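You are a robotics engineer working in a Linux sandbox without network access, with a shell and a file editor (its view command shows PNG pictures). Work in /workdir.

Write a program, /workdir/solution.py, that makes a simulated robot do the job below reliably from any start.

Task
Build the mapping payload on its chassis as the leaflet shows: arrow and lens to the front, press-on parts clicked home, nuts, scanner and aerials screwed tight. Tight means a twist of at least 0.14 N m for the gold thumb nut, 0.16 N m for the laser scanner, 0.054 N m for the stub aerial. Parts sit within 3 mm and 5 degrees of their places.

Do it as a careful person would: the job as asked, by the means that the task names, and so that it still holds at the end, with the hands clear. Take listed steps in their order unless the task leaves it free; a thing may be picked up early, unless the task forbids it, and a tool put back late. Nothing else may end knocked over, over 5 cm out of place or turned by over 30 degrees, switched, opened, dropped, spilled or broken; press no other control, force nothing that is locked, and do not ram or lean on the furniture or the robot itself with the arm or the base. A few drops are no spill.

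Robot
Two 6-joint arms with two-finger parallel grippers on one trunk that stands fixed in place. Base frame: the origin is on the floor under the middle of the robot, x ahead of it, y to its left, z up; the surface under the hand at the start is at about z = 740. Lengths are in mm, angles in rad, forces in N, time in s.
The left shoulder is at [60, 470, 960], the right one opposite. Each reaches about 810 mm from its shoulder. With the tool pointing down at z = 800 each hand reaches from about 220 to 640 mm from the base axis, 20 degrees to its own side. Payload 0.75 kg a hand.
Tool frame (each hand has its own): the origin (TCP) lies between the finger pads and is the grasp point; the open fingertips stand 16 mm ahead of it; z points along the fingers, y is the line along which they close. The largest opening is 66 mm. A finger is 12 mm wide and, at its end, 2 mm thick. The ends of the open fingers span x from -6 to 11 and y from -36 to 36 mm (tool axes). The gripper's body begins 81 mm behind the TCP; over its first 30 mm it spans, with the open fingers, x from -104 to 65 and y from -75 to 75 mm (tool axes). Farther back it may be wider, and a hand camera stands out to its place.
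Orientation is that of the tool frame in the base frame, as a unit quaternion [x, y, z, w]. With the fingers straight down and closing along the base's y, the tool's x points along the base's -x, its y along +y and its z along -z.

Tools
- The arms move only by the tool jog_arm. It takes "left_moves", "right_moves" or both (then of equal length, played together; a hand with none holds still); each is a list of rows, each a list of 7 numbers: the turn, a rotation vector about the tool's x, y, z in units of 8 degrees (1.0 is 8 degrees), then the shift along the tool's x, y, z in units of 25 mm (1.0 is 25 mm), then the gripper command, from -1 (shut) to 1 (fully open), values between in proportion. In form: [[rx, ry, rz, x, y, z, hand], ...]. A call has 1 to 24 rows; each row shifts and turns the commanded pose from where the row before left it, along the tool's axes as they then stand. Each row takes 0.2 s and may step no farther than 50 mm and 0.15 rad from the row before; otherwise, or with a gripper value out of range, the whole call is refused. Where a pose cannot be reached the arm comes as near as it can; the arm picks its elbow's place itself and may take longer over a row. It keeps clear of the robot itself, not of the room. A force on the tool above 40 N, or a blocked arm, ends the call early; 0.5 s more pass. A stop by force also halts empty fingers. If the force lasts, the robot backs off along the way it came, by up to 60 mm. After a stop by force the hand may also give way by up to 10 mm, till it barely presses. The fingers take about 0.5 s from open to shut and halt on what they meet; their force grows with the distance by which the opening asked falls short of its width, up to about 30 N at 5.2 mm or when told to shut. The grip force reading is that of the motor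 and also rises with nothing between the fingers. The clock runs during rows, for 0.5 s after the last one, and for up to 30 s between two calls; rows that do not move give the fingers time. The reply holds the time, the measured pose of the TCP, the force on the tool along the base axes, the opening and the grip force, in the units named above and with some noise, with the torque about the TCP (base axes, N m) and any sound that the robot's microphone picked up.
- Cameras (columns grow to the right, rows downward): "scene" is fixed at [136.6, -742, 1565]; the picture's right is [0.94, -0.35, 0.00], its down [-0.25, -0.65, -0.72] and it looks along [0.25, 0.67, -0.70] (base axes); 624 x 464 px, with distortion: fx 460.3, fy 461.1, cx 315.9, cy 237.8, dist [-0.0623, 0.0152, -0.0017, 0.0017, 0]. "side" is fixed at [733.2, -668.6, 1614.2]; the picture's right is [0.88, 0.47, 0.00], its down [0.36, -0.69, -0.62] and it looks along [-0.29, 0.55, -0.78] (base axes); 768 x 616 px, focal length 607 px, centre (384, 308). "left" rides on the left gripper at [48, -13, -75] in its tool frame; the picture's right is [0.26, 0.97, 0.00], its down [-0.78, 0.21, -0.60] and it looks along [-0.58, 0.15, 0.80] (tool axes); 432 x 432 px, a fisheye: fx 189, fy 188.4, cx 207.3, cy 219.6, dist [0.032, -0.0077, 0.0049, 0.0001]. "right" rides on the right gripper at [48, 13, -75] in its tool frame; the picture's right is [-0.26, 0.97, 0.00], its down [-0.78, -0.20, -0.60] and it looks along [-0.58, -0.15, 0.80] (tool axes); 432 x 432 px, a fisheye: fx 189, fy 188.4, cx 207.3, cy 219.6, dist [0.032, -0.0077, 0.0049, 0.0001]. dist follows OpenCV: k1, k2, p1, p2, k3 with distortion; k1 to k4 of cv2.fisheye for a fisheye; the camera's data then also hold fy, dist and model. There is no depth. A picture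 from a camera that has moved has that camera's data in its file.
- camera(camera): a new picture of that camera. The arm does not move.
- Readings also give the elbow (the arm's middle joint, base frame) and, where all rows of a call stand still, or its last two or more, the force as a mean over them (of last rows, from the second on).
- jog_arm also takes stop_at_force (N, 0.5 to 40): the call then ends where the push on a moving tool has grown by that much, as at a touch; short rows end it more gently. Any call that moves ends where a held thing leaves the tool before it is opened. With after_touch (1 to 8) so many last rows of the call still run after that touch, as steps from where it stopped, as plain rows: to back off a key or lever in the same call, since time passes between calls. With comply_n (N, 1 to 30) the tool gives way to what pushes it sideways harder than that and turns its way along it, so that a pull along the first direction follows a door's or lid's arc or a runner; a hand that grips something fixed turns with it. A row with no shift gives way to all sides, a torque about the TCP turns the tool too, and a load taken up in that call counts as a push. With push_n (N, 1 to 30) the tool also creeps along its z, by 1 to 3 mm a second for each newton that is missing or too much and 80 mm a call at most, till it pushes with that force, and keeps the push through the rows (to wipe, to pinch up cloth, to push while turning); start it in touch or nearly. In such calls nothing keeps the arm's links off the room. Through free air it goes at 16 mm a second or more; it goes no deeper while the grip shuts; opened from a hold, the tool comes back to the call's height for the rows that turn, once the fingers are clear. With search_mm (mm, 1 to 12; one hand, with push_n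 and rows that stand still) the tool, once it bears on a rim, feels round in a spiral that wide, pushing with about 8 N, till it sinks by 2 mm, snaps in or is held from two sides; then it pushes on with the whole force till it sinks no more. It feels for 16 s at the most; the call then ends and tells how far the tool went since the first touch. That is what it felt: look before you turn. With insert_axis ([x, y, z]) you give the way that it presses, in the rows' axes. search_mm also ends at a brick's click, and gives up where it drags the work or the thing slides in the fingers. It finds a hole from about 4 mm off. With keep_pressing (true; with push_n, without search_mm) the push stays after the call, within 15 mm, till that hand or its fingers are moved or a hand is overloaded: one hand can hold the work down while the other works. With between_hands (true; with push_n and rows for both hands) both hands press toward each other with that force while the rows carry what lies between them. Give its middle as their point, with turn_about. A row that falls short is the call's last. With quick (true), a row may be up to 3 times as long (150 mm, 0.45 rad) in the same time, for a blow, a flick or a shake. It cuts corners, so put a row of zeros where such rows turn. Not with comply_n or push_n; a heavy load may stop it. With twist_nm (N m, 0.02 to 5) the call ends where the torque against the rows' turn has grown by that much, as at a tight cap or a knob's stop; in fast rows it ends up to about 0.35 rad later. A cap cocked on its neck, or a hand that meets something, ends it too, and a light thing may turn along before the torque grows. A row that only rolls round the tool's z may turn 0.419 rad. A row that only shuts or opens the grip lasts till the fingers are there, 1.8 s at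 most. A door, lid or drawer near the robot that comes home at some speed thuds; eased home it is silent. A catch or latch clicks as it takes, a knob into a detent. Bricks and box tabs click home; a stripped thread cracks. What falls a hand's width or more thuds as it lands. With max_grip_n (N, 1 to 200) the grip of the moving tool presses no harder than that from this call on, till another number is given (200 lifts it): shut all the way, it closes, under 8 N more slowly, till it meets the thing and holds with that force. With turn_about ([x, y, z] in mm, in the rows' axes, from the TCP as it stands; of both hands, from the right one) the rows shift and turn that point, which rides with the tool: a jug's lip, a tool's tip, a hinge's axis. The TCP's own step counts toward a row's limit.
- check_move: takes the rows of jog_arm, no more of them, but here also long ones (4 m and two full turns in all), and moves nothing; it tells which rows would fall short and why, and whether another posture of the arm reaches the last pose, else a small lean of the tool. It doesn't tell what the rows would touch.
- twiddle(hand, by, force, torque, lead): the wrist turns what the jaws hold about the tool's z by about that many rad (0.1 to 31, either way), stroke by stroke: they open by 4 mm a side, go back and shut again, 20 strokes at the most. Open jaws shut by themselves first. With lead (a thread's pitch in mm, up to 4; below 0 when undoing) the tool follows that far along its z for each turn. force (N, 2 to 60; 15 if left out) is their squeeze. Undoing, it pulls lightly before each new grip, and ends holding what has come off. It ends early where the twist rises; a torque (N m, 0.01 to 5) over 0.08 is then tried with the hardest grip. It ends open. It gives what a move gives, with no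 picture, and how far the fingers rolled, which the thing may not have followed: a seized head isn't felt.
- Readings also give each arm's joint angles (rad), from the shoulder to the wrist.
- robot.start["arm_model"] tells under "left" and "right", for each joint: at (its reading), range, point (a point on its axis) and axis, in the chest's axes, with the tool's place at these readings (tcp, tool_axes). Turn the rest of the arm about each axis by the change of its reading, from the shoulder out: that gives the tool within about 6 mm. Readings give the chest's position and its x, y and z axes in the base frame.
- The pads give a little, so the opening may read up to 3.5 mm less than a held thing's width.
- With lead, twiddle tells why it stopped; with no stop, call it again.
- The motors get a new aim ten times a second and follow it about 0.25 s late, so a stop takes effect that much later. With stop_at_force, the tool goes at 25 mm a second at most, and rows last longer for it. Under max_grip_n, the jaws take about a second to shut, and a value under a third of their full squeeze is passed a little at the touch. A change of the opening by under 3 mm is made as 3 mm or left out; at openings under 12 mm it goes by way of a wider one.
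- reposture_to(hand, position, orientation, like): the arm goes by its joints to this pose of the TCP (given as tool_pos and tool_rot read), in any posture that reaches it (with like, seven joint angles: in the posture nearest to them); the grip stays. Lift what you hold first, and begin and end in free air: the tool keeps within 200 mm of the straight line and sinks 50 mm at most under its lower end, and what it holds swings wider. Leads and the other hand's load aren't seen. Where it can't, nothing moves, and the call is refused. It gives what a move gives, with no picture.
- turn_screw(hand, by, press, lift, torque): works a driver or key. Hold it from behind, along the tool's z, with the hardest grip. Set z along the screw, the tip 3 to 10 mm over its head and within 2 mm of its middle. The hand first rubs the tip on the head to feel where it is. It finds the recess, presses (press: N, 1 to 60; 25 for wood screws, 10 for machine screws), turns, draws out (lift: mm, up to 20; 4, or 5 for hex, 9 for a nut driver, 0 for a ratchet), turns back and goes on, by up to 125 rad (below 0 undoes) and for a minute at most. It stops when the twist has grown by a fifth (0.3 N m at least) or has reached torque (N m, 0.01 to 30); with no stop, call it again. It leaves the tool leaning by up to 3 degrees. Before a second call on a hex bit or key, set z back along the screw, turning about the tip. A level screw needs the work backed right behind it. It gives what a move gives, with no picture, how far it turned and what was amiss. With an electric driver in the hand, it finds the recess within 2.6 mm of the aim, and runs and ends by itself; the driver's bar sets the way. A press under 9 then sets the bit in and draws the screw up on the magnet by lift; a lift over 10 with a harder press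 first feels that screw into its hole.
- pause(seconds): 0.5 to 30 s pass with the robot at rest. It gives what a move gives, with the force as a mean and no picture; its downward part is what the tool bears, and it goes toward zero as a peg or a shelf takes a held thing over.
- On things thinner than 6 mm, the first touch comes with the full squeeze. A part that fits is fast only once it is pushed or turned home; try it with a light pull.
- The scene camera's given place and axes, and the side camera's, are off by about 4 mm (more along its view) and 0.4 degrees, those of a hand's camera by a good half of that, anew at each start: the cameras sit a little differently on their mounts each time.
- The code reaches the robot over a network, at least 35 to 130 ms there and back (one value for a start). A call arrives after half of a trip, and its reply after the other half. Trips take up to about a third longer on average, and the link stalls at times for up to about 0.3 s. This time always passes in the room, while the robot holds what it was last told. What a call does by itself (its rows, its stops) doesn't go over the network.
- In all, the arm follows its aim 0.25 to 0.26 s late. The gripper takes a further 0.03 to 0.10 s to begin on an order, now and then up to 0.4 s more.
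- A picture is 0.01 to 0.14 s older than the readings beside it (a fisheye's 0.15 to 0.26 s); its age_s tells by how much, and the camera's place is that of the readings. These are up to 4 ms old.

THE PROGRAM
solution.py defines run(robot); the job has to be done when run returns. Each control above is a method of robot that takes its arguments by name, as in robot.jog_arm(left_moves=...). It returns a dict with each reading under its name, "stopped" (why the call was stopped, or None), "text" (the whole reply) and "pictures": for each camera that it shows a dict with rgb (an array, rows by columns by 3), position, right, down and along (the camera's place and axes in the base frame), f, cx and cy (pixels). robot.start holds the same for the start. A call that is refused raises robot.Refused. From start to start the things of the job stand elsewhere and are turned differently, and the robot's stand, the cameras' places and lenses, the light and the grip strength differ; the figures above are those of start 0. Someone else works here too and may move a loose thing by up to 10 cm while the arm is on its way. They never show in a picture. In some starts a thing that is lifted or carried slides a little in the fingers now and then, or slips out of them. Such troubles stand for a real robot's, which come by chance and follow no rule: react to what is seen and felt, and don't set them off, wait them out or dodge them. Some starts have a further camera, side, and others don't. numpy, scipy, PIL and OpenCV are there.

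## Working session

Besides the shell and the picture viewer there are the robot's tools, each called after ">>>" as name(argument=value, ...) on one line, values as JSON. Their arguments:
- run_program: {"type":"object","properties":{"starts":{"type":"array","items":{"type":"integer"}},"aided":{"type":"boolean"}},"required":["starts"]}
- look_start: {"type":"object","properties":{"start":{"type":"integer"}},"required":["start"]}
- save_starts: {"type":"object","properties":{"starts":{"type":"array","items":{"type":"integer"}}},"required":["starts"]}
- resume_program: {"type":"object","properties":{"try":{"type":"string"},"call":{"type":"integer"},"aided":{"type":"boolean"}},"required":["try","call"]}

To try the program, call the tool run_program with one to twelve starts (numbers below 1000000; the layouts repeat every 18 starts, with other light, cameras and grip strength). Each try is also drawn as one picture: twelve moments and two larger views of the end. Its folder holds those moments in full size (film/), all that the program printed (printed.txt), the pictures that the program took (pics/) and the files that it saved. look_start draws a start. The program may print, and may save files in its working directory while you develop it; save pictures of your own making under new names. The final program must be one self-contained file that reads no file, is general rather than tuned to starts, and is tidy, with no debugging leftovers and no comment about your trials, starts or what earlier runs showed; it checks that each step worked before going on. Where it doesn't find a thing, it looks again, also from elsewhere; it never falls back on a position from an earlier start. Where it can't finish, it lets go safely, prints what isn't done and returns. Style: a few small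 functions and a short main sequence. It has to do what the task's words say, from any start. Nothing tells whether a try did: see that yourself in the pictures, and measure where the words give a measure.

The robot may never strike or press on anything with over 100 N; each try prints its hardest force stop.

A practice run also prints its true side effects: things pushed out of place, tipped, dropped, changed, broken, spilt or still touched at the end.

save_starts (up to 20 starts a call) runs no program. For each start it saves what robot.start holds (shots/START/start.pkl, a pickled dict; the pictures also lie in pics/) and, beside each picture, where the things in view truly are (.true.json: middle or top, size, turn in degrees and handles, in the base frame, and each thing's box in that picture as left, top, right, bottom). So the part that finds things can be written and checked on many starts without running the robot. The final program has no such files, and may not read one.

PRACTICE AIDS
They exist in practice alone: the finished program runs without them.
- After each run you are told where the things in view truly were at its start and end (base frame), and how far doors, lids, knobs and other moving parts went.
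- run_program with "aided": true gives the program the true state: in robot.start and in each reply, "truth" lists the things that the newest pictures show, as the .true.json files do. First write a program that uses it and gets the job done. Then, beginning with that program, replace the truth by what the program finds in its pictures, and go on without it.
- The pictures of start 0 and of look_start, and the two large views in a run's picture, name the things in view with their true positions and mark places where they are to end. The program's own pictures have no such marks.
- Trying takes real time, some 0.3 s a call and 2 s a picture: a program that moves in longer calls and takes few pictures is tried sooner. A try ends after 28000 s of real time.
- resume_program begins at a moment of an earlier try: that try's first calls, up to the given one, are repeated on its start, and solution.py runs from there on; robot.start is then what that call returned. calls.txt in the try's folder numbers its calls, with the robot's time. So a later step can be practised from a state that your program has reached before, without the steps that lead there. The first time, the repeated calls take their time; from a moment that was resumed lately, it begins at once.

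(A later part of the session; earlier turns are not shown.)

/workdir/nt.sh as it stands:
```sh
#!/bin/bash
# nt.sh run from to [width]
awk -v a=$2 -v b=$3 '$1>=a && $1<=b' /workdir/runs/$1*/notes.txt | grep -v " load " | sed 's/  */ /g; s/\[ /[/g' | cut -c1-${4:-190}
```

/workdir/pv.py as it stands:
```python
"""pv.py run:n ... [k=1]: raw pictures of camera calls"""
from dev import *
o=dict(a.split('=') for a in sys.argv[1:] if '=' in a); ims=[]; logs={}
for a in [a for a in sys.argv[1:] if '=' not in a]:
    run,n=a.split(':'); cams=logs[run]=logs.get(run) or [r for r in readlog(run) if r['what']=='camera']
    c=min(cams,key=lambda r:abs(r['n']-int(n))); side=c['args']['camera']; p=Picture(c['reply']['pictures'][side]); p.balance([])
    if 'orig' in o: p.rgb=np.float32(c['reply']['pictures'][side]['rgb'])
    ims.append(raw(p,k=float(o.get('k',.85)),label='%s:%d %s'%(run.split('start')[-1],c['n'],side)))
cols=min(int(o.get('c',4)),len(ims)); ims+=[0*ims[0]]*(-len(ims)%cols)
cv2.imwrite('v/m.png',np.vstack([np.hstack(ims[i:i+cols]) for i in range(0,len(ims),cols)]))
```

```bash
cd /workdir && cat src/b_parts.py
```

```text
# ----------------------------------------------------------------------------
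# The things of the job. A part's frame lies in the middle of its underside and
# is square to the chassis once the part is built in; the front is -x.
# ----------------------------------------------------------------------------

TABLE, ANYTHING = (150, 185, 160, 0.2), (120, 120, 120, 1.0)
GREY, STEEL, BLACK, HOLE = (112, 115, 110, 0.35), (150, 152, 150, 0.6), (42, 45, 42, 0.4), (25, 25, 22, 0.5)
WHITE, GOLD, YELLOW, BEIGE = (215, 222, 210, 0.2), (150, 132, 62, 0.6), (190, 165, 80, 0.3), (200, 200, 165, 0.25)
RED, WINE, ORANGE, WOOD = (170, 62, 58, 0.4), (100, 22, 20, 0.4), (200, 132, 90, 0.35), (132, 114, 69, 0.25)
PEARL, PRINT = (188, 192, 182, 0.25), (205, 208, 196, 0.7)
BLUE, NAVY, LAMINATE, SLATE = (52, 88, 165, 0.25), (55, 68, 80, 0.3), (48, 72, 55, 0.4), (80, 84, 81, 0.35)

PLATE_Z = 26.0
DAMPER_PINS = [(x, y) for y in (96, -96) for x in (19, -19)]
POSTS = [(-56, 112, 36), (-56, -112, 64)]
AERIAL_STUDS = [(58, 62), (58, -62)]
DECK_STUDS = (56, -56)


def pocket(x, y, size, lengths, z, wall, paint):
    """Four walls round an opening of the given size."""
    sides = [box((size[0] / 2, size[0] / 2 + wall), lengths[1], z, paint).at(turn("z", a)) for a in (0, 180)]
    ends = [box(lengths[0], (size[1] / 2, size[1] / 2 + wall), z, paint).at(turn("z", a)) for a in (0, 180)]
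    return [solid.at(shift(x, y)) for solid in sides + ends]


def chassis_shape():
    fittings = (
        [rod(4.4, (0, 5.8), STEEL, x, y, 10) for x, y in DAMPER_PINS]
        + [rod(d, z, GOLD, x, y, 12) for x, y in AERIAL_STUDS for d, z in ((11.7, (0, 3.7)), (6, (3.7, 11)))]
        + [rod(7.5, (0, height), BLACK, x, y, 12) for x, y, height in POSTS]
        + [rod(3, (height, height + 6), STEEL, x, y, 8) for x, y, height in POSTS]
        + pocket(-54, 0, (12.8, 34.8), (12.8, 34.8), (0, 11.7), 3.1, RED)
        + [box((-68, 69), 243.4, (-3.5, 0), GREY)])
    return Shape([solid.at(shift(z=PLATE_Z)) for solid in fittings], box((-80, 79), 269.4, (0, 8), STEEL))


def deck_shape():
    return Shape(
        box(58, 212, (0, 3), STEEL), [rod(4.6, (3, 61.6), STEEL, 0, y, 10) for y in DECK_STUDS],
        pocket(0, 0, (46, 71.2), (31.8, 21), (3, 7.6), 2.8, BLACK), mark(oblong((14, 19), 50), 3, YELLOW),
        pocket(0, 79, (23, 20.8), (17.9, 16.5), (3, 7.5), 2.5, ORANGE),
        pocket(0, -78, (25, 23), (19.8, 17.9), (3, 7.5), 2.5, WHITE),
        [mark(ring(3.9, 12, x, y), 3, ANYTHING) for x, y in DAMPER_PINS])


def board_shape():
    return Shape(
        box(45, 70, (0, 6.4), LAMINATE), box(23.8, 23.8, (6.4, 9.3), WHITE),
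        [box(28, (y - 5, y + 5), (6.4, 9.3), BLACK) for y in (26, -26)], [rod(3.1, (9.3, 16), STEEL, 0, y, 8) for y in (26, -26)],
        [mark(oblong((x - 2, x + 2), (y - 3, y + 3)), 7.7, BEIGE) for x in (18, -18) for y in (-30, -10, 10, 30)])


def sink_shape():
    tabs = [box((20.4, 22.8), (y - 3, y + 3), (2.4, 17.3), WINE).at(turn("z", a)) for y in (15, -15) for a in (0, 90, 180, 270)]
    return Shape(box(45.6, 62, (0, 2.4), WINE), box(39.3, 39.5, (2.4, 13.3), WINE), tabs,
                 [mark(ring(2.2, 10, 0, y), 2.4, ANYTHING) for y in (26, -26)])


def camera_shape():
    forward = shift(-12, 0, 18) @ turn("y", -90)
    return Shape(box(23.6, 21, (0, 29.6), WHITE), [rod(d, z, BLACK).at(forward) for d, z in ((17, (0, 9)), (18.3, (9, 16.1)))])


def sensor_shape():
    arrow = [mark([(-8.4, 0), (0.2, 6), (0.2, -6)], 19.5, WHITE), mark(oblong((0.2, 7.4), 4.4), 19.5, WHITE)]
    return Shape(box(21.5, 19.6, (0, 19.5), ORANGE), arrow)


def bridge_shape():
    return Shape(box(47.8, 132, (42.2, 45.5), NAVY), rod(9.4, (45.5, 53), STEEL),
                 [rod(14.3, (0, 42.2), NAVY, 0, y) for y in DECK_STUDS], [mark(ring(2.9, 10, 0, y), 45.5, HOLE) for y in DECK_STUDS])


def leaflet_shape():
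    lean = turn("y", 29)
    shape = Shape(box((0, 3), 420, (2, 312), PRINT).at(lean), box((0, 190), 420, (0, 2), PRINT))
    shape.skin = np.vstack([shape.skin, carry(lean, list(itertools.product([0], range(-210, 211, 14), range(0, 312, 14))))])
    return shape


SHAPES = {
    "leaflet": leaflet_shape(), "rack": Shape(box(32, 195, (0, 8), WOOD)),
    "cradle": Shape(box(42, 130, (0, 4), WOOD), [box(66, (y - 5, y + 5), (0, 12), WOOD) for y in (70, -70)]),
    "chassis": chassis_shape(), "deck": deck_shape(), "board": board_shape(), "heat sink": sink_shape(),
    "camera": camera_shape(), "motion sensor": sensor_shape(), "bridge": bridge_shape(),
    "damper": Shape(rod(13.4, (0, 3.2), BLUE), ball(16, 8, BLUE), rod(13.4, (12.7, 16), BLUE), rod(6.5, (16, 21.2), BLUE, count=12),
                    mark(ring(2.5, 10), 0, HOLE).at(turn("x", 180))),
    "fan": Shape(box(39.6, 39.6, (0, 9.8), BLACK), mark(ring(6.8, 16), 10.3, WHITE)),
    "nut": Shape(rod(20, (3.1, 12.3), GOLD, count=24), rod(11, (0, 3.1), GOLD), mark(ring(2.6, 10), 12.3, HOLE)),
    "scanner": Shape(rod(56, (0, 18.3), STEEL, count=36), rod(51.4, (18.3, 41.4), HOLE, count=36),
                     lathe([(27.4, 41.4), (27.4, 48.1), (24.9, 51)], SLATE, count=36)),
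    "marker": Shape(ball(18, 12, PEARL), rod(9, (0, 4.5), BLACK)),
    "drive": Shape(box(11, 33.6, (0, 43.7), RED), mark(oblong((21.3, 36.7), 27.5), 5.5, WHITE).at(turn("y", -90))),
    "aerial": Shape(rod(13.5, (0, 9.2), GOLD, count=12), lathe([(6.65, 9.2), (6.65, 38.6), (5.2, 41)], BLACK, count=12),
                    lathe([(5.2, 41), (4.15, 75.4), (2.6, 77)], BLACK, count=12)),
}


@functools.lru_cache(None)
def squashed_damper(gap):
    return Shape([solid.at(np.diag([1, min((gap + 1.3) / 16, 1), 1, 1])) for solid in SHAPES["damper"].solids])


# The turn about z after which a part looks the same again; 0 for round ones.
SYMMETRY = {"damper": 0, "nut": 0, "scanner": 0, "marker": 0, "aerial": 0, "fan": 90, "board": 180, "heat sink": 180, "bridge": 180,
            "rack": 180, "cradle": 180}

# Parts that come lying on their side: their pose over a spot of the table.
LYING = {
    "damper": shift(-8, 0, 8) @ turn("y", 90),
    "camera": shift(0, -15, 11) @ turn("x", -90),
    "drive": shift(-22, 0, 6) @ turn("y", 90),
}

# The hand, in its tool frame.
TIP, PAD = np.array([4.0, 0.0, 16.0]), np.array([4.0, 0.0, 11.0])
MOUNT = {side: shift(47.65, 12.6 * sign, -74.65) for side, sign in (("left", -1), ("right", 1))}
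MOUNT["left"][:3, :3] = Rotation.from_matrix([[0.2562, -0.7755, -0.577], [0.9666, 0.2055, 0.153], [0, -0.597, 0.8023]]).as_matrix()
MOUNT["right"][:3, :3] = MOUNT["left"][:3, :3] * [[-1, 1, 1], [1, -1, -1], [-1, 1, 1]]


def finger_piece(outline, y):
    """A piece of a finger from its outline in x and z; the finger tapers toward its tip."""
    return Solid([(x, np.sign(y) * (abs(y) + np.interp(z, (-55, -38.2, 16), face)), z) for x, z in outline
                  for face in ((6.7, 5, -0.34), (24.4, 22.4, 0.8))], BLACK)


@functools.lru_cache(None)
def fingers_shape(gap):
    """The fingers as a camera sees them."""
    knuckle = [(21.9 + 6.9 * np.cos(a), -50.3 + 6.9 * np.sin(a)) for a in np.radians(np.arange(-90, 46, 22.5))]
    outlines = [
        [(-0.4, 16), (9.2, 16), (2.2, 1.2), (-11, -38.2), (-20.6, -38.2)],
        [(-11, -38.2), (-20.6, -38.2), (-26.9, -55.2), (-16.7, -55.2)],
        [(-0.4, 16), (9.2, 16), (20.2, -38.2), (10, -38.2), (2.2, 1.2)],
        [(20.2, -38.2), (10, -38.2), (14.2, -46.2)] + knuckle,
        oblong((-17.3, 22.1), (-79.6, -55.2))]
    return Shape([finger_piece(outline, y) for outline in outlines for y in (gap / 2 + 1e-3, -gap / 2 - 1e-3)],
                 box((-25, 17.4), 150, (-98, -76.2), BLACK))


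@functools.lru_cache(None)
def hand_shape(side, gap):
    """All the room that a hand takes up."""
    outlines = [[(-1, 16), (9.5, 16), (20.5, -38.2), (-21, -38.2)], [(20.5, -38.2), (-21, -38.2), (30, -50), (-28, -55), (25, -76), (-20, -76)]]
    camera = [(20, -84), (20, -98), (38, -76), (56, -68), (68, -82), (52, -97)]
    bracket = [(-104, -97), (-112, -124), (-70, -142), (-30, -132), (-30, -110)]
    return Shape([finger_piece(outline, y) for outline in outlines for y in (gap / 2 + 1e-3, -gap / 2 - 1e-3)],
                 box((-24, 24), 152, (-100, -74), BLACK), rod(80, (-225, -128), BLACK, count=8),
                 Solid([(x, MOUNT[side][1, 3] + y, z) for x, z in camera for y in (-12, 12)], BLACK),
                 Solid([(x, y, z) for x, z in bracket for y in (-23, 23)], BLACK))
```

```bash
cd /workdir && awk '/CHECKPOINT step5 /,/CHECKPOINT step11 /' runs/033_start7/notes.txt | grep -v " load " | cut -c1-260
```

```text
327 536s CHECKPOINT step5 call 327
332 547s inspect board 1.14 TRUE [334 294 748] d[-3  3  0] yaw -140(1) tilt 0(0) foot 740
332 547s PLAN board 2.61 left True [-0.2  -0.17 -0.97] [ 0.   -0.26 -0.97] [453.38  54.15 786.49]
338 555s at board left miss [-0.43  0.46  0.87] q 0.66
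341 558s held 0.65 [ 0.31 -0.06  0.66 -0.33  0.1  -0.71] gap 44.30 of 45
343 563s look 0.52 0.66 0.66 [-8.47 -0.4  27.47] TRUE [449  56 822] d[-2  4  0] yaw -90(0) tilt 1(1) foot 813
345 565s look 0.51 0.63 0.65 [-6.81  0.51 12.61] TRUE [451  55 807] d[-2  4  0] yaw -90(1) tilt 1(1) foot 798
352 572s sweep 0.50 (-3.2 0.5 5.4) (-3.1 0.6 5.4) (-2.1 0.7 5.2) (-2.1 0.7 5.2) (-0.4 0.3 1.8) False False
353 572s look 0.50 0.66 0.65 [-0.53  0.24  1.68] TRUE [455  50 796] d[-2  5  0] yaw -90(1) tilt 1(1) foot 787
354 574s push 6 [ 0.73 -0.43 -0.75] [-5.86  5.2  10.77] 0 
355 575s push 9 [ 1.04 -0.64 -1.07] [-2.2   2.14 13.76] 0 
356 577s ** snap 
356 577s push 12 [ 0.86 -0.83 -2.27] [-0.41 -0.1  19.89] 1 
360 581s look 0.55 0.67 0.67 [-0.02  0.14  0.13] TRUE [455  50 795] d[-2  4  0] yaw -90(1) tilt 0(0) foot 786
360 581s misfit 0.23 0.46 TRUE [455  50 795] d[-2  4  0] yaw -90(1) tilt 0(0) foot 786
361 581s look 0.55 0.66 0.66 [0.02 0.1  0.13] TRUE [455  50 795] d[-2  4  0] yaw -90(1) tilt 0(0) foot 786
361 581s CHECKPOINT step6 call 361
365 590s inspect heat sink 1.02 TRUE [595 152 749] d[-1  6 -1] yaw 77(0) tilt 0(0) foot 740
365 590s PLAN heat sink 4.06 left False [ 0.41 -0.09 -0.91] [-0.21 -0.37 -0.91] [380. 400. 740.]
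376 607s at heat sink left miss [-1.25  1.25  0.96] q 0.61
379 611s held 0.62 [ 1.08  0.06  1.49 -0.06  0.1  -0.84] gap 43.50 of 42
386 629s set down [-1.    0.45 -0.21 -0.02  0.12  0.2 ]
390 633s lies 0.63 TRUE [382 399 749] d[-4  2  0] yaw -30(1) tilt 0(0) foot 740
390 633s PLAN heat sink 0.48 left True [-0.23  0.13 -0.97] [ 0.01 -0.26 -0.97] [453.48  54.3  796.02]
400 647s at heat sink left miss [-0.65 -0.07 -0.57] q 0.65
403 650s held 0.66 [-0.29  0.18 -1.02 -0.18 -0.27 -0.22] gap 44.30 of 42
406 657s look 0.59 0.72 0.62 [-5.27  3.85 30.02] TRUE [454  57 835] d[-1  4  0] yaw 90(1) tilt 1(1) foot 825
408 659s look 0.58 0.70 0.61 [-5.66  2.46 15.77] TRUE [453  56 820] d[-2  4  0] yaw 90(1) tilt 1(1) foot 811
417 668s sweep -0.25 (-2.0 0.8 7.5) (-2.0 0.8 7.5) (-2.0 0.8 7.5) (-1.8 0.7 7.5) (-1.3 0.6 7.5) (-0.8 0.6 7.5) (-0.7 0.1 0.3) False False
418 668s look 0.55 0.68 0.59 [-0.91 -0.01  0.82] TRUE [454  51 805] d[-1  4  0] yaw 90(0) tilt 0(0) foot 796
419 670s push 6 [ 0.29 -0.31 -0.23] [ 0.09  0.   11.35] 0 
423 674s look 0.58 0.55 0.58 [0.07 0.39 0.62] TRUE [455  50 805] d[-1  5  0] yaw 90(0) tilt 0(1) foot 796
423 674s misfit 0.48 0.75 TRUE [455  50 805] d[-1  5  0] yaw 90(0) tilt 0(1) foot 796
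424 674s look 0.58 0.55 0.58 [-0.07  0.28  0.08] TRUE [455  50 805] d[-1  5  0] yaw 90(1) tilt 0(0) foot 796
424 674s CHECKPOINT step7 call 424
429 684s inspect fan 1.41 TRUE [472 262 746] d[-3  4 -1] yaw -124(1) tilt 0(0) foot 740
429 684s PLAN fan 0.92 left True [ 0.09  0.15 -0.99] [ 0.   -0.17 -0.99] [453.48  54.71 810.17]
440 700s at fan left miss [-0.72 -0.04  0.12] q 0.65
443 703s held 0.66 [ 0.21  0.13 -0.25 -0.11  1.87 -0.33] gap 38.90 of 40
447 716s look 0.58 0.56 0.58 [-4.92  1.5  28.77] TRUE [452  54 845] d[-1  5 -1] yaw 90(1) tilt 2(0) foot 838
449 718s look 0.55 0.56 0.58 [-5.15  1.62 12.74] TRUE [452  54 829] d[-1  6 -1] yaw 90(1) tilt 2(1) foot 822
456 725s sweep 0.30 (-2.6 -1.8 4.1) (-3.2 -2.0 3.5) (-3.2 -2.0 3.5) (-2.9 -2.1 3.5) (-1.5 0.0 1.4) False False
457 725s look 0.56 0.55 0.57 [-1.66  0.06  1.28] TRUE [454  51 818] d[-2  5 -1] yaw 90(1) tilt 1(1) foot 811
458 727s push 6 [ 0.35 -0.49 -0.47] [-2.16  2.46  9.53] 0 
459 729s push 9 [ 0.6  -0.83 -0.88] [-0.94  0.92 15.93] 0 
460 730s push 12 [ 0.59 -0.81 -1.06] [-5.91  5.77 16.79] 0 
461 731s ** snap 
461 731s push 15 [ 0.93 -0.79 -1.95] [-5.09  4.36 20.51] 1 
465 735s look 0.61 0.56 0.56 [ 0.22 -0.18  0.25] TRUE [455  50 816] d[-2  5  0] yaw 91(0) tilt 0(2) foot 810
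465 735s misfit 0.48 1.01 TRUE [455  50 816] d[-2  5  0] yaw 91(0) tilt 0(2) foot 810
466 735s look 0.62 0.55 0.53 [-0.01  0.02 -0.01] TRUE [455  50 816] d[-2  5 -1] yaw 91(-0) tilt 0(0) foot 810
466 735s CHECKPOINT step8 call 466
473 752s inspect camera 1.04 TRUE [ 685 -231  751] d[1 7 0] yaw -100(7) tilt 90(91) foot 740
473 752s PLAN camera 3.97 right True [ 0.78 -0.03 -0.63] [-0.    0.64 -0.77] [454.08 -23.72 786.44]
483 766s at camera right miss [-0.3   1.44  0.86] q 0.47
486 770s held 0.58 [-0.8  -0.05  1.72 -1.57  4.55  0.18] gap 38.90 of 40.40
489 778s look 0.51 0.62 0.60 [-9.11 -0.1  25.5 ] TRUE [440 -35 827] d[0 5 0] yaw -89(-0) tilt 4(1) foot 811
491 779s look 0.48 0.63 0.61 [-8.06  1.46 12.35] TRUE [440 -33 813] d[0 4 1] yaw -90(1) tilt 3(0) foot 797
500 788s sweep -0.08 (-1.9 -0.2 5.3) (-2.0 -0.3 5.3) (-1.9 -0.4 5.2) (-1.0 -0.3 5.1) (-0.8 -0.2 5.0) (0.5 0.8 4.3) (0.8 0.9 1.9) False False
501 788s look 0.50 0.61 0.64 [0.37 0.68 1.7 ] TRUE [446 -28 803] d[0 5 0] yaw -90(1) tilt 2(0) foot 787
502 790s push 6 [ 0.05  0.57 -0.19] [-5.27 -4.09  9.18] 0 
503 791s push 9 [ 0.53  0.62 -0.72] [-5.48 -5.8  15.62] 0 
504 792s ** snap 
504 792s push 12 [ 0.04  0.2  -1.57] [-5.72 -5.98 19.66] 1 
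508 796s look 0.52 0.62 0.69 [0.49 0.01 0.78] TRUE [447 -28 801] d[-1  4  1] yaw -89(-0) tilt 0(2) foot 786
508 796s misfit 0.72 1.23 TRUE [447 -28 801] d[-1  4  1] yaw -89(-0) tilt 0(2) foot 786
509 796s look 0.52 0.64 0.67 [-0.15 -0.26  0.1 ] TRUE [447 -28 801] d[-1  4  0] yaw -89(-1) tilt 0(0) foot 786
509 796s CHECKPOINT step9 call 509
514 809s inspect motion sensor 0.90 TRUE [415 222 750] d[-3  4  0] yaw -8(1) tilt 0(0) foot 740
514 809s PLAN motion sensor 1.07 left True [ 0.01  0.   -1.  ] [ 0. -0. -1.] [452.6  133.34 786.45]
524 822s at motion sensor left miss [ 1.49 -0.66  1.82] q 0.70
527 825s held 0.70 [ 1.44  0.07  2.1   0.36  2.65 -0.23] gap 20.80 of 22
529 831s look 0.62 0.66 0.63 [-2.96  0.18 32.18] TRUE [452 132 828] d[-2  4  0] yaw -90(0) tilt 3(2) foot 818
531 833s look 0.59 0.61 0.62 [-7.09  1.26 12.18] TRUE [450 135 808] d[-2  4  0] yaw -90(0) tilt 1(1) foot 798
540 841s sweep 0.24 (-2.4 0.5 5.0) (-2.4 0.5 5.0) (-2.4 0.5 5.0) (-2.2 0.6 4.9) (-1.7 0.4 4.9) (-0.5 0.6 4.5) (0.1 -0.0 0.2) False False
541 841s look 0.59 0.61 0.66 [-0.45 -0.15 -0.67] TRUE [454 130 796] d[-2  3  0] yaw -90(0) tilt 1(1) foot 786
542 843s push 6 [ 0.68 -0.37  0.  ] [-3.33  1.89  9.39] 0 
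546 847s look 0.61 0.62 0.71 [-0.65  0.06 -0.1 ] TRUE [454 130 796] d[-2  4  0] yaw -90(2) tilt 0(1) foot 786
546 847s misfit 0.92 0.01 TRUE [454 130 796] d[-2  4  0] yaw -90(2) tilt 0(1) foot 786
547 847s look 0.61 0.63 0.71 [-0.37 -0.04 -0.11] TRUE [454 130 796] d[-2  4  0] yaw -90(1) tilt 0(0) foot 786
547 847s CHECKPOINT step10 call 547
553 864s inspect bridge 1.08 TRUE [ 583 -105  767] d[ 1  6 -1] yaw -150(1) tilt 0(0) foot 740
553 864s PLAN bridge 1.33 right True [ 0.43  0.25 -0.87] [-0.    0.5  -0.87] [453.28  54.3  786.5 ]
559 871s at bridge right miss [-0.21  0.61  0.31] q 0.64
562 875s held 0.61 [ 0.39 -0.41 -0.4   0.12  0.4  -0.27] gap 47.20 of 48
564 879s look 0.54 0.68 0.58 [-10.54  -2.45  79.01] TRUE [450  40 892] d[-1  5  0] yaw -91(1) tilt 0(1) foot 865
566 882s look 0.51 0.72 0.58 [-9.22  0.06 63.04] TRUE [449  43 876] d[-1  4  0] yaw -90(0) tilt 0(0) foot 848
569 886s sweep -0.50 (-7.6 1.9 41.3) False True
571 889s sink [-9.87  3.13 35.98] [-0.12 -0.29 -3.6 ]
573 891s sink [-10.13   4.12  25.24] [1.93 3.   4.96]
575 894s sink [-7.04  5.61 23.59] [-1.68 -1.55 11.72]
577 896s sink [-4.5   7.   23.11] [-1.24 -3.6  10.6 ]
578 896s look 0.50 0.57 0.61 [-9.41  3.64 23.34] TRUE [446  48 836] d[-1  4  0] yaw -90(1) tilt 6(6) foot 802
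581 901s look 0.60 0.62 0.60 [-8.85  1.58 63.81] TRUE [448  44 877] d[-1  5  0] yaw -90(1) tilt 0(1) foot 850
588 909s sweep 1.43 (-1.1 2.1 58.7) (-1.2 2.1 58.6) (-0.9 2.0 58.5) (0.8 0.7 56.7) (0.3 0.1 48.8) False False
590 911s sink [ 0.76  0.03 43.48] [11.04 11.6  -1.84]
592 914s sink [-0.25 -0.28 29.36] [-7.21 -6.27  1.01]
594 916s sink [-0.1   0.27 17.56] [-2.08 -0.75  2.53]
596 919s sink [-0.37  0.34  5.04] [-0.17 -0.05  2.44]
598 921s sink [ 0.9   0.49 -0.12] [-4.61 -4.35  5.43]
599 921s look 0.49 0.51 0.56 [ 0.41 -0.43 -0.31] TRUE [455  50 813] d[-1  5  0] yaw -90(0) tilt 0(0) foot 786
600 923s push 6 [ 0.06  0.89 -0.26] [-6.6  -7.96 12.44] 0 
604 927s look 0.57 0.49 0.61 [ 1.49 -0.03 -0.77] TRUE [455  51 813] d[-1  5 -1] yaw -90(1) tilt 0(0) foot 786
604 927s misfit 1.73 -0.54 TRUE [455  51 813] d[-1  5 -1] yaw -90(1) tilt 0(0) foot 786
605 927s look 0.55 0.48 0.59 [ 0.83 -0.14 -0.32] TRUE [455  51 813] d[-1  4  0] yaw -90(1) tilt 0(0) foot 786
605 927s CHECKPOINT step11 call 605
```

```bash
cd /workdir && awk '/CHECKPOINT step11 /,/CHECKPOINT step14 /' runs/033_start7/notes.txt | grep -E "TRUE|SETB|\*\*|CHECK" | grep -v "inspect" | cut -c1-160 | awk 'NR%2==0 || /SETB|\*\*|CHECK/' | head -70
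```

```text
605 927s CHECKPOINT step11 call 605
625 961s look 0.54 0.57 0.67 [-8.06 -0.88 36.56] TRUE [451 -12 875] d[0 5 0] yaw 176(-175) tilt 1(3) foot 868
639 975s look 0.53 0.60 0.62 [0.16 0.77 3.75] TRUE [455  -6 843] d[ 0  6 -1] yaw 159(-159) tilt 0(1) foot 837
653 1004s look 0.57 0.57 0.68 [-0.15  0.08  4.06] TRUE [455  -6 843] d[ 0  5 -1] yaw -69(70) tilt 0(0) foot 836
671 1042s look 0.56 0.60 0.66 [-0.31  0.12  3.83] TRUE [455  -6 842] d[0 5 0] yaw -9(10) tilt 0(0) foot 836
690 1081s look 0.56 0.58 0.62 [-0.38  0.12  3.2 ] TRUE [455  -6 842] d[0 5 0] yaw 51(-50) tilt 0(0) foot 835
710 1121s look 0.54 0.63 0.64 [-0.46  0.15  2.75] TRUE [455  -6 841] d[0 5 0] yaw 112(-111) tilt 0(1) foot 834
729 1160s look 0.56 0.59 0.67 [-0.49  0.16  2.2 ] TRUE [455  -6 840] d[0 5 0] yaw 170(-169) tilt 0(1) foot 834
747 1198s look 0.55 0.61 0.64 [-0.52  0.17  1.55] TRUE [455  -6 839] d[0 5 1] yaw -131(132) tilt 0(1) foot 833
765 1235s look 0.54 0.60 0.64 [-0.56  0.16  0.91] TRUE [455  -6 839] d[0 5 0] yaw -70(71) tilt 0(1) foot 832
795 1280s look 0.62 0.38 0.66 [-0.6   0.15  0.27] TRUE [455  -6 839] d[ 0  5 -1] yaw 119(-118) tilt 0(1) foot 832
796 1280s CHECKPOINT step12 call 796
835 1346s look 0.55 0.67 0.68 [-7.62  5.87 38.94] TRUE [454 115 877] d[-2  6  0] yaw 71(-100) tilt 1(0) foot 870
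851 1362s look 0.54 0.64 0.62 [ 0.19 -0.25  5.52] TRUE [455 106 843] d[-1  5  1] yaw 73(-102) tilt 0(1) foot 837
872 1422s look 0.55 0.60 0.62 [-0.35 -0.23  3.91] TRUE [455 106 842] d[-2  6  0] yaw 85(-114) tilt 0(0) foot 835
899 1501s look 0.55 0.61 0.63 [-0.29 -0.23  1.64] TRUE [455 106 840] d[-2  6  0] yaw -113(84) tilt 0(1) foot 833
943 1580s look 0.61 0.55 0.68 [-0.22 -0.3   0.41] TRUE [455 106 839] d[-2  5 -1] yaw 34(-63) tilt 0(1) foot 832
944 1580s CHECKPOINT step13 call 944
989 1667s look 0.60 0.68 0.57 [-8.49  1.98 36.23] TRUE [451  58 892] d[-1  5  1] yaw 31(-76) tilt 1(1) foot 866
1000 1678s look 0.59 0.68 0.57 [ 0.18 -0.93  6.25] TRUE [455  50 863] d[-1  5  0] yaw 32(-76) tilt 0(1) foot 837
1021 1739s look 0.59 0.68 0.58 [ 0.02 -0.44  3.35] TRUE [455  50 860] d[-1  5  1] yaw 33(-77) tilt 0(0) foot 834
1051 1798s ** None stopped in row 3 (left hand): the held thing left the tool; the commanded pose is now the measured one
1057 1804s look 0.56 0.26 0.27 [0. 0. 0.] TRUE [473  48 862] d[-19   8  -5] yaw 27(-71) tilt 21(0) foot 823
1057 1804s CHECKPOINT step14 call 1057
```

```bash
cd /workdir && ./nt.sh 033_start7 1020 1075 230; python3 pv.py 033_start7:1021 033_start7:1057
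```

```text
1021 1739s look 0.59 0.68 0.58 [0.02 -0.44 3.35] TRUE [455 50 860] d[-1 5 1] yaw 33(-77) tilt 0(0) foot 834
1021 1739s regrip [-0.45 1.89 0.26]
1025 1750s stroke 2.67 twist 0.05 -0.00 [0.59 -1.6 -0.51 0.1 0.07 0.25] [3.7 -4.8 -3.9] 54.80
1028 1760s regrip [0.06 0.12 2.31]
1031 1767s stroke 2.94 twist 0.08 0.02 [1.21 0.28 -0.48 -0.11 -0.13 0.38] [13. -13.9 2.6] 55.10
1032 1768s stroke 2.98 twist 0.23 0.17 [2.16 -1.2 5.22 -0.67 -0.56 0.77] [8.1 -7.8 -0.2] 55.10
1033 1770s stroke 3.02 twist 0.28 0.22 [2.18 0.38 3.05 -0.45 -0.46 1.03] [4.6 -4. -2.9] 54.80
1034 1771s stroke 3.05 twist 0.54 0.48 [2.66 0.5 2.9 -0.56 -0.57 2.06] [14.8 -15.7 3. ] 55.10
1035 1772s stroke 3.09 twist 0.34 0.28 [3.01 0.8 3.24 -0.42 -0.41 1.36] [3.7 -2.8 -3.7] 54.80
1036 1773s stroke 3.12 twist 0.36 0.30 [3.99 1.67 2.01 -0.31 -0.42 1.63] [16.5 -15.7 1.7] 55.10
1040 1781s look 0.57 0.22 0.23 [0.03 -0.45 1.91] TRUE [457 49 864] d[-3 6 -5] yaw 30(-74) tilt 0(0) foot 838
1040 1781s regrip [1.27 -1.18 0.48]
1043 1786s stroke 3.16 twist 0.48 0.42 [0.58 -1.11 0.16 -0.3 0.05 1.56] [-1.1 -0.4 4.3] 55.10
1044 1787s stroke 3.20 twist 0.24 0.18 [-1.53 -0.98 0.15 -0.02 0.01 0.81] [-14.5 15.4 -0.9] 55.10
1045 1788s stroke 3.23 twist 0.37 0.31 [1.06 -1.13 0.21 -0.11 -0.14 1.06] [2.4 -2.4 4.2] 55.40
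1046 1790s stroke 3.27 twist 0.45 0.39 [1.31 -1.11 -0.45 -0.18 -0.1 1.36] [-14.4 14.1 -0.4] 54.80
1048 1794s regrip [1.94 2.92 -0.89]
1051 1798s ** None stopped in row 3 (left hand): the held thing left the tool; the commanded pose is now the measured one
1051 1798s stroke 3.31 twist 0.06 0.00 [3.52 1.24 6.63 -0.3 -0.55 1.8 ] [-5.1 6.8 1.9] 34.60
1056 1804s look 0.56 0.25 0.23 [0.03 -0.45 1.72] TRUE [473 48 862] d[-19 7 -3] yaw 27(-71) tilt 21(0) foot 823
1057 1804s look 0.56 0.26 0.27 [0. 0. 0.] TRUE [473 48 862] d[-19 8 -5] yaw 27(-71) tilt 21(0) foot 823
1057 1804s CHECKPOINT step14 call 1057
1062 1815s inspect drive 1.08 TRUE [315 -18 746] d[1 3 0] yaw 169(1) tilt 90(89) foot 740
1062 1815s PLAN drive 1.22 left True [-0.12 -0.69 -0.72] [0.71 0.01 -0.7 ] [400.26 54.5 765.68]
1070 1827s at drive left miss [0.93 -0.34 0.68] q 0.64
1073 1830s held 0.65 [0.13 -0.61 -0.53 0.9 -0.11 0.3 ] gap 32.90 of 34
```

View /workdir/v/m.png

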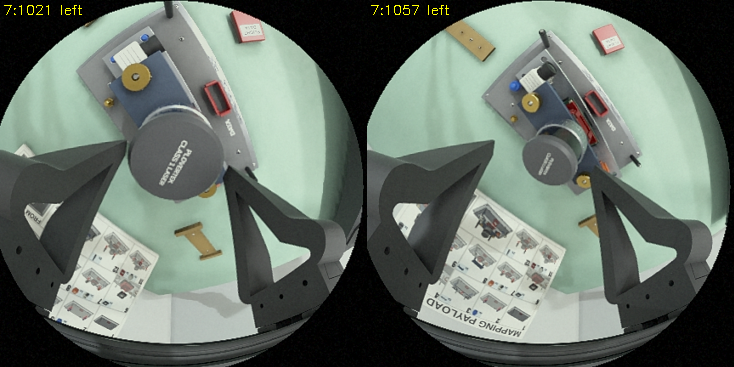

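```bash
cd /workdir && cat src/d_arm.py; cat jl.py
```

```text
# ----------------------------------------------------------------------------
# The arms: six joints each, counted the same way on both sides
# ----------------------------------------------------------------------------

SHOULDER = {"left": np.array([60.0, 470.0, 960.0]), "right": np.array([60.0, -470.0, 960.0])}
UPPER_ARM, FOREARM, HAND = np.array([59.5, 0.0, 300.0]), 300.0, 199.8
LINKS = [(0, 0, 0), (0, 0, 0), UPPER_ARM, (0, 0, FOREARM), (0, 0, 0), (0, 0, 0)]
AXES = "zyyzyz"
MASSES = [(1, 0.79, (20, 0, 206)), (2, 0.73, (0, 0, 187)), (5, 0.87, (-9, 0, 105))]
LOWEST = np.array([-2.0, -1.2, 0.42, -2.4, 0.2, -2.9])
HIGHEST = np.array([2.0, 1.17, 2.9, 2.4, 2.0, 2.9])
STIFFNESS = np.array([145.0, 160.0, 340.0, 55.0, 100.0, 10.0])


def frames(side, joints):
    """The frames of the six joints, then that of the tool."""
    out = [shift(*SHOULDER[side])]
    for link, axis, angle in zip(LINKS, AXES, np.degrees(joints)):
        out.append(out[-1] @ shift(*link) @ turn(axis, angle))
    return out[1:] + [out[-1] @ shift(z=HAND)]


def tool_pose(side, joints):
    return frames(side, joints)[-1]


def jacobian(side, joints, point):
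    """The shift of a point on the tool, and its turn, for each joint's turn."""
    chain = frames(side, joints)
    axes = np.array([frame[:3, "xyz".index(axis)] for frame, axis in zip(chain, AXES)])
    return np.c_[np.cross(axes, point - np.array(chain)[:6, :3, 3]), axes].T


def weight_torques(side, joints):
    chain = frames(side, joints)
    return sum(-9.81e-3 * mass * jacobian(side, joints, carry(chain[link], centre))[2] * (np.arange(6) <= link)
               for link, mass, centre in MASSES)


def solve(side, poses):
    """The joints, elbow up, for any number of tool poses; the arm is straight where it falls short."""
    x, y, z = np.moveaxis(poses[..., :3, 3] - HAND * poses[..., :3, 2] - SHOULDER[side], -1, 0)
    upper, crook = norm(UPPER_ARM), np.arctan2(UPPER_ARM[0], UPPER_ARM[2])
    bend = np.arccos(np.clip((x * x + y * y + z * z - upper ** 2 - FOREARM ** 2) / (2 * upper * FOREARM), -1, 1))
    waist = np.arctan2(y, x)
    rise = np.arctan2(np.hypot(x, y), z) - np.arctan2(FOREARM * np.sin(bend), upper + FOREARM * np.cos(bend))
    forearm = Rotation.from_euler("ZY", np.stack([waist, rise + bend], -1).reshape(-1, 2)).as_matrix()
    wrist = forearm.reshape(*x.shape, 3, 3).swapaxes(-1, -2) @ poses[..., :3, :3]
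    return np.stack([waist, rise - crook, bend + crook, np.arctan2(wrist[..., 1, 2], wrist[..., 0, 2]),
                     np.arccos(np.clip(wrist[..., 2, 2], -1, 1)), np.arctan2(wrist[..., 2, 1], -wrist[..., 2, 0])], -1)


def leeway(joints):
    """How far the joints are from the nearest limit."""
    return np.minimum(joints - LOWEST, HIGHEST - joints).min(-1)


def eased(count):
    """Fractions of a way, step by step, that gather speed at first and lose it at the end."""
    speeds = np.minimum(np.sin(np.pi * (np.arange(count) + 0.5) / count) * max(1, count / 10), 1)
    return np.cumsum(speeds) / speeds.sum()


class Setback(Exception):
    """A step did not go as meant; the part has to be found and tried anew."""


class Arm:
    """An arm as its motors read it. Its soft joints trail their aim; the lag is learnt and aimed off."""

    def __init__(self, robot, side):
        self.robot, self.side, self.clicks, self.opening = robot, side, 0, 66.0
        self.signs = np.array([1, 1, 1, 1, 1, 1] if side == "right" else [-1, 1, 1, -1, 1, -1])
        self.read(robot.start)
        self.lag = np.c_[[0, 2, 0, 0, 0, 0], [2.8, 9, 6.5, 5, 4, 6]] / 1000
        self.lag_doubt = np.tile(np.diag([0.003, 0.002]) ** 2, (6, 1, 1))
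        self.anchor()

    def read(self, reply):
        steps = np.delete(reply[f"{self.side}_joint angles"], 2) * self.signs
        tool = tool_pose(self.side, steps)
        slope = jacobian(self.side, steps, tool[:3, 3])[:3]
        miss = np.array(reply[f"{self.side}_tool_pos"]) - tool[:3, 3]
        self.joints = steps + slope.T @ np.linalg.solve(slope @ slope.T + 150 ** 2 * np.eye(3), miss)
        self.gap, self.stopped = reply[f"{self.side}_finger_gap"], reply.get("stopped")
        self.force = np.array(reply.get(f"{self.side}_mean force", reply[f"{self.side}_force"]))
        self.torque = np.array(reply[f"{self.side}_ft_torque"])
        self.listen(reply)

    def listen(self, reply):
        """Counts the parts that snap home, less those that pop out."""
        heard = str(reply.get("heard"))
        self.clicks += heard.count("snap") - heard.count("pop")

    def anchor(self):
        """Tells the arm outright to stay where it is; the rows only ever change its aim by steps."""
        self.goal, self.way = self.joints.copy(), np.zeros(6)
        self.aim = self.aimed(self.joints, self.way)
        pose = tool_pose(self.side, self.aim)
        with contextlib.suppress(self.robot.Refused):
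            self.read(self.robot.reposture_to(
                hand=self.side, position=pose[:3, 3].tolist(), orientation=Rotation.from_matrix(pose[:3, :3]).as_quat().tolist(),
                like=np.insert(self.aim * self.signs, 2, 0).tolist()))

    def send(self, aims, **options):
        """Aims the joints at each of aims in turn, a row each or more where the step is long."""
        rows, pose = [], tool_pose(self.side, self.aim)
        for aim in aims:
            whole = difference(pose, tool_pose(self.side, aim))
            count = int(max(norm(whole[:3]) / 45, norm(whole[3:]) / 0.142, np.abs(aim - self.aim).max() / 0.2)) + 1
            for joints in np.linspace(self.aim, aim, count + 1)[1:]:
                onward = tool_pose(self.side, joints)
                step = difference(np.eye(4), inverse(pose) @ onward)
                step /= max(1, norm(step[:3]) / 49.9, norm(step[3:]) / 0.1499)
                rows.append([*(step[3:] / np.radians(8)).tolist(), *(step[:3] / 25).tolist(), float(self.opening / 33 - 1)])
                pose = pose @ motion(step)
            self.aim = np.array(aim)
        for first in range(0, len(rows), 24):
            self.read(self.robot.jog_arm(**{f"{self.side}_moves": rows[first:first + 24]}, **options))
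            if self.stopped:
                self.aim, self.goal = self.joints.copy(), self.joints.copy()
                break

    def sag(self, joints, way):
        """The part of the lag that grows with the weight on each joint."""
        give = weight_torques(self.side, joints) / STIFFNESS
        return 0.47 * give - way * np.abs(give) * [0, 0.2, 0, 0, 0, 0]

    def aimed(self, joints, way):
        """The aim that brings the joints to rest there, each coming the given way."""
        return joints - self.sag(joints, way) - self.lag[:, 0] + self.lag[:, 1] * way

    def lead(self, points, rest=0, push=None):
        """Leads the joints through points, a row each. Without a push, which bends them, the way must be free."""
        start, aims = self.joints, []
        for before, point in zip([start, *points], points):
            self.way = np.where(np.abs(point - before) > 1e-4, np.sign(point - before), self.way)
            aims.append(self.aimed(point, self.way) + (0 if push is None else push))
        self.goal = points[-1]
        self.send(aims + aims[-1:] * rest)
        if push is None and (self.stopped or np.abs(self.aim - self.joints).max() > 0.1):
            raise Setback(f"the {self.side} arm was held up")
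        if push is None:
            self.learn(start)

    def follow(self, path, pace, rest=1, push=None):
        """Leads the joints along a path, easing in and out."""
        path = np.array([self.joints, *path])
        lengths = np.r_[0, np.cumsum(np.abs(np.diff(path, axis=0) * [1.5, 1.5, 1.2, 0.7, 0.8, 0.6]).max(1) + 1e-9)]
        marks = lengths[-1] * eased(int(lengths[-1] / pace) + 2)
        self.lead(np.stack([np.interp(marks, lengths, column) for column in path.T], 1), rest, push)

    def learn(self, start):
        """Updates each joint's middle lag and its friction from where it came to rest."""
        misses = self.joints - self.aim - self.sag(self.joints, self.way)
        for j, way in enumerate(self.way):
            doubt, slope = self.lag_doubt[j], np.array([1, -way])
            doubt += np.diag([0.004, 0.0015]) ** 2 * min(1.5 * np.abs(self.joints - start).max() + 0.04, 1.0)
            if abs(self.joints[j] - start[j]) > 0.001:
                gain = doubt @ slope / (slope @ doubt @ slope + 0.002 ** 2)
                self.lag[j] += gain * np.clip(misses[j] - self.lag[j] @ slope, -0.015, 0.015)
                doubt -= np.outer(gain, slope @ doubt)

    def grip(self, opening, **options):
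        self.opening = float(np.clip(opening, 0, 66))
        self.send([self.aim] * 2, **options)
from dev import *
log=readlog(sys.argv[1]); a,b=int(sys.argv[2]),int(sys.argv[3]); np.set_printoptions(precision=3)
for r in log:
    if a<=r['n']<=b and r['what']=='jog_arm':
        side=[k for k in r['args'] if k.endswith('moves')][0].split('_')[0]; rp=r['reply']
        sg=np.array([1]*6 if side=='right' else [-1,1,1,-1,1,-1]); j=np.delete(rp[side+'_joint angles'],2)*sg
        print(r['n'],'%.1f'%rp['clock'],len(r['args'][side+'_moves']),'j',j,'j-aim',np.int32((j-r['aims'][side])*1e3),'pos',np.array(rp[side+'_tool_pos']).round(1),'F',np.int32(rp[side+'_force']),'gap',rp[side+'_finger_gap'],rp.get('heard') or '')
```

```bash
cd /workdir && for s in 0 2 3 6 7 9 10 15 17; do echo "== $s"; awk '/CHECKPOINT step13 /,/CHECKPOINT step14 /' runs/033_start$s/notes.txt | grep -E "stroke|\*\*|SETB" | tail -n 14 | awk '{ if ($3=="stroke") {gsub(/\[ */,"["); printf "%s:%s(%s z%s) ", $4,$6,$7,$10} else print }' ; echo; done | cut -c1-420
```

```text
== 0
2.95:0.09(0.10 z-0.13) 2.99:0.09(0.10 z-0.26) 3.02:0.25(0.26 z-0.34) 3.06:0.29(0.30 z-0.32) 3.10:0.37(0.38 z-0.51) 3.12:0.18(0.19 z-0.63) 3.16:0.32(0.33 z0.21) 3.20:0.33(0.34 z0.96) 3.23:0.19(0.20 z1.31) 3.27:0.33(0.34 z1.32) 3.31:0.30(0.31 z0.48) 3.34:0.32(0.33 z0.77) 3.38:0.14(0.15 z1.12) 3.41:0.19(0.20 z1.04) 
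== 2
1.33:0.05(-0.02 z-1.39) 2.00:0.06(0.01 z-1.08) 2.67:0.04(-0.02 z-0.68) 2.94:0.04(-0.01 z-0.59) 2.98:0.05(-0.00 z-0.5) 3.02:0.19(0.14 z-0.59) 3.05:0.35(0.30 z-0.58) 3.09:0.52(0.47 z-0.72) 3.12:0.46(0.41 z-0.11) 3.16:0.29(0.24 z-0.31) 3.20:0.35(0.30 z-0.23) 3.23:0.42(0.37 z-1.2) 3.27:0.43(0.38 z-1.5) 3.31:0.26(0.21 z-1.78) 
== 3
2.50:0.05(0.10 z-1.43) 2.71:0.13(0.18 z-1.33) 2.92:0.10(0.13 z-1.37) 2.95:-0.04(-0.01 z-0.2) 2.99:0.14(0.17 z-0.2) 3.02:0.20(0.23 z-0.43) 3.06:0.11(0.14 z-1.07) 3.10:0.13(0.16 z-1.25) 3.12:0.41(0.43 z-1.4) 3.16:0.04(0.06 z0.11) 3.20:0.22(0.24 z-0.27) 3.23:0.30(0.32 z-0.39) 3.27:0.10(0.12 z-0.9) 3.31:0.05(0.07 z-1.46) 
== 6
2.98:0.05(0.02 z-0.82) 3.00:0.15(0.12 z-0.9) 3.04:0.30(0.27 z-0.22) 3.07:0.36(0.33 z-0.12) 3.11:0.51(0.48 z0.04) 3.14:0.22(0.19 z0.31) 3.18:0.21(0.19 z-0.26) 3.22:0.39(0.37 z-0.69) 3.25:0.50(0.48 z-0.78) 3.29:0.20(0.18 z-0.81) 3.32:0.23(0.20 z-0.38) 3.36:0.35(0.32 z-0.39) 3.40:0.42(0.39 z-0.3) 3.43:0.19(0.16 z-0.54) 
== 7
2.00:0.07(0.02 z-0.33) 2.67:0.05(-0.00 z-0.51) 2.94:0.08(0.02 z-0.48) 2.98:0.23(0.17 z5.22) 3.02:0.28(0.22 z3.05) 3.05:0.54(0.48 z2.9) 3.09:0.34(0.28 z3.24) 3.12:0.36(0.30 z2.01) 3.16:0.48(0.42 z0.16) 3.20:0.24(0.18 z0.15) 3.23:0.37(0.31 z0.21) 3.27:0.45(0.39 z-0.45) 1051 1798s ** None stopped in row 3 (left hand): the held thing left the tool; the commanded pose is now the measured one
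3.31:0.06(0.00 z6.63) 
== 9
2.71:-0.05(-0.02 z-0.1) 2.92:0.10(0.13 z-0.02) 2.95:0.20(0.23 z0.06) 2.99:0.27(0.29 z0.13) 3.02:0.30(0.33 z-0.83) 3.06:0.39(0.42 z-0.87) 3.10:0.50(0.53 z-0.62) 3.13:0.32(0.35 z-1.17) 3.17:0.23(0.25 z-1.57) 3.21:0.39(0.41 z-1.38) 3.24:0.51(0.54 z-0.31) 3.28:0.30(0.33 z-0.87) 3.31:0.34(0.36 z-1.29) 3.35:0.39(0.41 z-1.37) 
== 10
2.71:0.21(0.13 z-1.52) 2.92:0.07(-0.02 z-1.28) 2.95:0.04(-0.04 z-0.69) 2.99:0.12(0.04 z-0.91) 3.02:0.17(0.09 z-0.7) 3.06:0.30(0.22 z-1.13) 3.10:0.20(0.12 z-1.11) 3.12:0.29(0.21 z-1.01) 3.16:0.21(0.13 z-0.37) 3.20:0.07(-0.01 z-0.22) 3.23:0.29(0.21 z-0.) 3.27:0.28(0.20 z-0.19) 3.31:0.22(0.14 z-0.52) 3.33:0.31(0.23 z-0.37) 
== 15
2.94:0.06(0.01 z-0.25) 2.98:0.16(0.11 z-0.55) 3.02:0.33(0.27 z-0.49) 3.05:0.39(0.33 z-0.19) 3.09:0.41(0.35 z0.39) 3.12:0.15(0.09 z-0.02) 3.16:0.32(0.27 z-1.26) 3.20:0.38(0.32 z-1.39) 3.23:0.19(0.14 z-1.85) 3.27:0.30(0.24 z-1.62) 3.31:0.38(0.32 z-0.22) 3.34:0.45(0.40 z-0.6) 3.38:0.19(0.14 z-0.98) 3.41:0.34(0.29 z-1.55) 
== 17
2.98:0.14(0.22 z-0.76) 3.00:0.13(0.21 z-1.11) 3.04:0.33(0.41 z0.05) 3.07:0.05(0.13 z-0.35) 3.11:0.13(0.21 z-0.02) 3.14:0.32(0.40 z-0.41) 3.18:0.34(0.42 z-0.65) 3.22:0.16(0.24 z-0.83) 3.25:0.23(0.31 z-0.73) 3.29:0.37(0.45 z1.19) 3.32:0.36(0.44 z-0.38) 3.36:0.05(0.13 z-0.31) 3.40:0.22(0.30 z-0.83) 3.43:0.35(0.43 z-1.01) 
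```

```bash
cd /workdir && python3 jl.py 033_start7 1028 1052 | cut -c1-200
```

```text
1028 1760.1 12 j [-0.812  0.906  0.689 -0.01   1.524 -1.55 ] j-aim [ 1 17 32  8  5  6] pos [456.1  49.9 891.7] F [ 13 -15   0] gap 64.8 
1029 1761.3 3 j [-0.812  0.904  0.689 -0.01   1.518 -1.559] j-aim [ 4 19 19  8 11  0] pos [456.6  49.  891.8] F [ 13 -13   0] gap 64.8 
1030 1762.7 2 j [-0.812  0.904  0.696 -0.012  1.515 -1.559] j-aim [ 4 19 26  6  8  0] pos [455.5  48.9 890.6] F [ 0  0 -1] gap 55.1 
1031 1766.8 17 j [-0.82   0.941  0.628 -0.003  1.553  0.171] j-aim [  7  16  36   9   2 -12] pos [455.7  44.  890.1] F [ 13 -13   2] gap 55.1 
1032 1768.0 3 j [-0.824  0.932  0.623 -0.003  1.553  0.389] j-aim [  5   9  27   7   5 -19] pos [456.   42.2 895.8] F [ 8 -7  0] gap 55.1 
1033 1769.7 3 j [-0.824  0.925  0.644 -0.     1.543  0.611] j-aim [  7   7  39   9   0 -22] pos [455.3  43.6 893.6] F [ 4 -4 -2] gap 54.8 
1034 1770.9 3 j [-0.824  0.918  0.66   0.002  1.532  0.819] j-aim [  8   5  44   9  -4 -39] pos [455.   43.7 893.5] F [ 14 -15   3] gap 55.1 
1035 1772.1 3 j [-0.824  0.916  0.661  0.003  1.534  1.058] j-aim [  9  10  32   9   5 -26] pos [454.6  44.2 893.8] F [ 3 -2 -3] gap 54.8 
1036 1773.3 3 j [-0.824  0.911  0.675  0.005  1.524  1.281] j-aim [ 10  12  32  10   3 -29] pos [454.9  45.5 892.6] F [ 16 -15   1] gap 55.1 
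1037 1774.6 2 j [-0.831  0.909  0.682  0.005  1.52   1.306] j-aim [ 3 10 39 10  0 -4] pos [451.   42.9 891.1] F [ 5 -7 -1] gap 65.1 
1038 1780.0 24 j [-0.812  0.909  0.689 -0.012  1.51  -1.475] j-aim [ 1 24 17  6 10 82] pos [457.7  48.2 889. ] F [ 14 -15   1] gap 65.1 
1039 1781.0 2 j [-0.812  0.906  0.695 -0.012  1.506 -1.553] j-aim [ 1 21 23  6  6  4] pos [457.5  48.5 889.3] F [ 14 -15   1] gap 65.1 
1041 1782.5 3 j [-0.812  0.904  0.7   -0.01   1.52  -1.562] j-aim [ 4 23 19  6  4 -3] pos [455.   50.8 889.4] F [ 14 -15   1] gap 65.1 
1042 1784.1 2 j [-0.815  0.894  0.712 -0.009  1.513 -1.559] j-aim [ 1 13 31  7 -2  0] pos [453.2  50.2 891.1] F [-1  1 -1] gap 55.1 
1043 1785.8 3 j [-0.813  0.904  0.695 -0.012  1.52  -1.358] j-aim [  4 -23  43   2   2 -36] pos [454.5  48.9 891.3] F [-1  0  4] gap 55.1 
1044 1787.1 3 j [-0.817  0.902  0.696 -0.007  1.524 -1.122] j-aim [  2 -30  55   6   0 -26] pos [453.1  48.7 891.2] F [-14  15   0] gap 55.1 
1045 1788.5 3 j [-0.815  0.918  0.667 -0.005  1.536 -0.897] j-aim [  5 -20  37   7   6 -28] pos [456.3  48.1 891.3] F [ 2 -2  4] gap 55.4 
1046 1789.7 3 j [-0.815  0.923  0.656 -0.005  1.539 -0.675] j-aim [  5 -21  37   5   4 -32] pos [457.   47.6 890.6] F [-14  14   0] gap 54.8 
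1047 1790.9 2 j [-0.815  0.925  0.654 -0.005  1.538 -0.642] j-aim [  5 -19  35   5   3   0] pos [457.4  47.2 890.5] F [0 0 2] gap 64.8 
1048 1793.8 11 j [-0.808  0.902  0.709 -0.002  1.51  -1.546] j-aim [ 6 22 24 14 11  8] pos [458.1  52.7 887.7] F [ 1 -1 -3] gap 65.1 
1049 1795.1 3 j [-0.812  0.901  0.675 -0.012  1.51  -1.553] j-aim [ 7 22 19 10 13  8] pos [460.2  45.3 898.7] F [ 13 -11   1] gap 65.1 
1050 1796.7 2 j [-0.812  0.895  0.682 -0.014  1.503 -1.553] j-aim [ 7 16 26  8  6  8] pos [459.8  44.9 899.1] F [ 6 -6  0] gap 55.6 
1051 1798.4 3 j [-0.806  0.901  0.651 -0.017  1.522 -1.353] j-aim [ 13 -31  23  16  11 -31] pos [462.7  44.6 905.8] F [-5  6  1] gap 34.6 
1052 1799.6 2 j [-0.806  0.901  0.648 -0.016  1.522 -1.353] j-aim [ 0  0 -2  1  0  0] pos [463.4  44.6 906.8] F [ 2 -2  1] gap 64.0 
```

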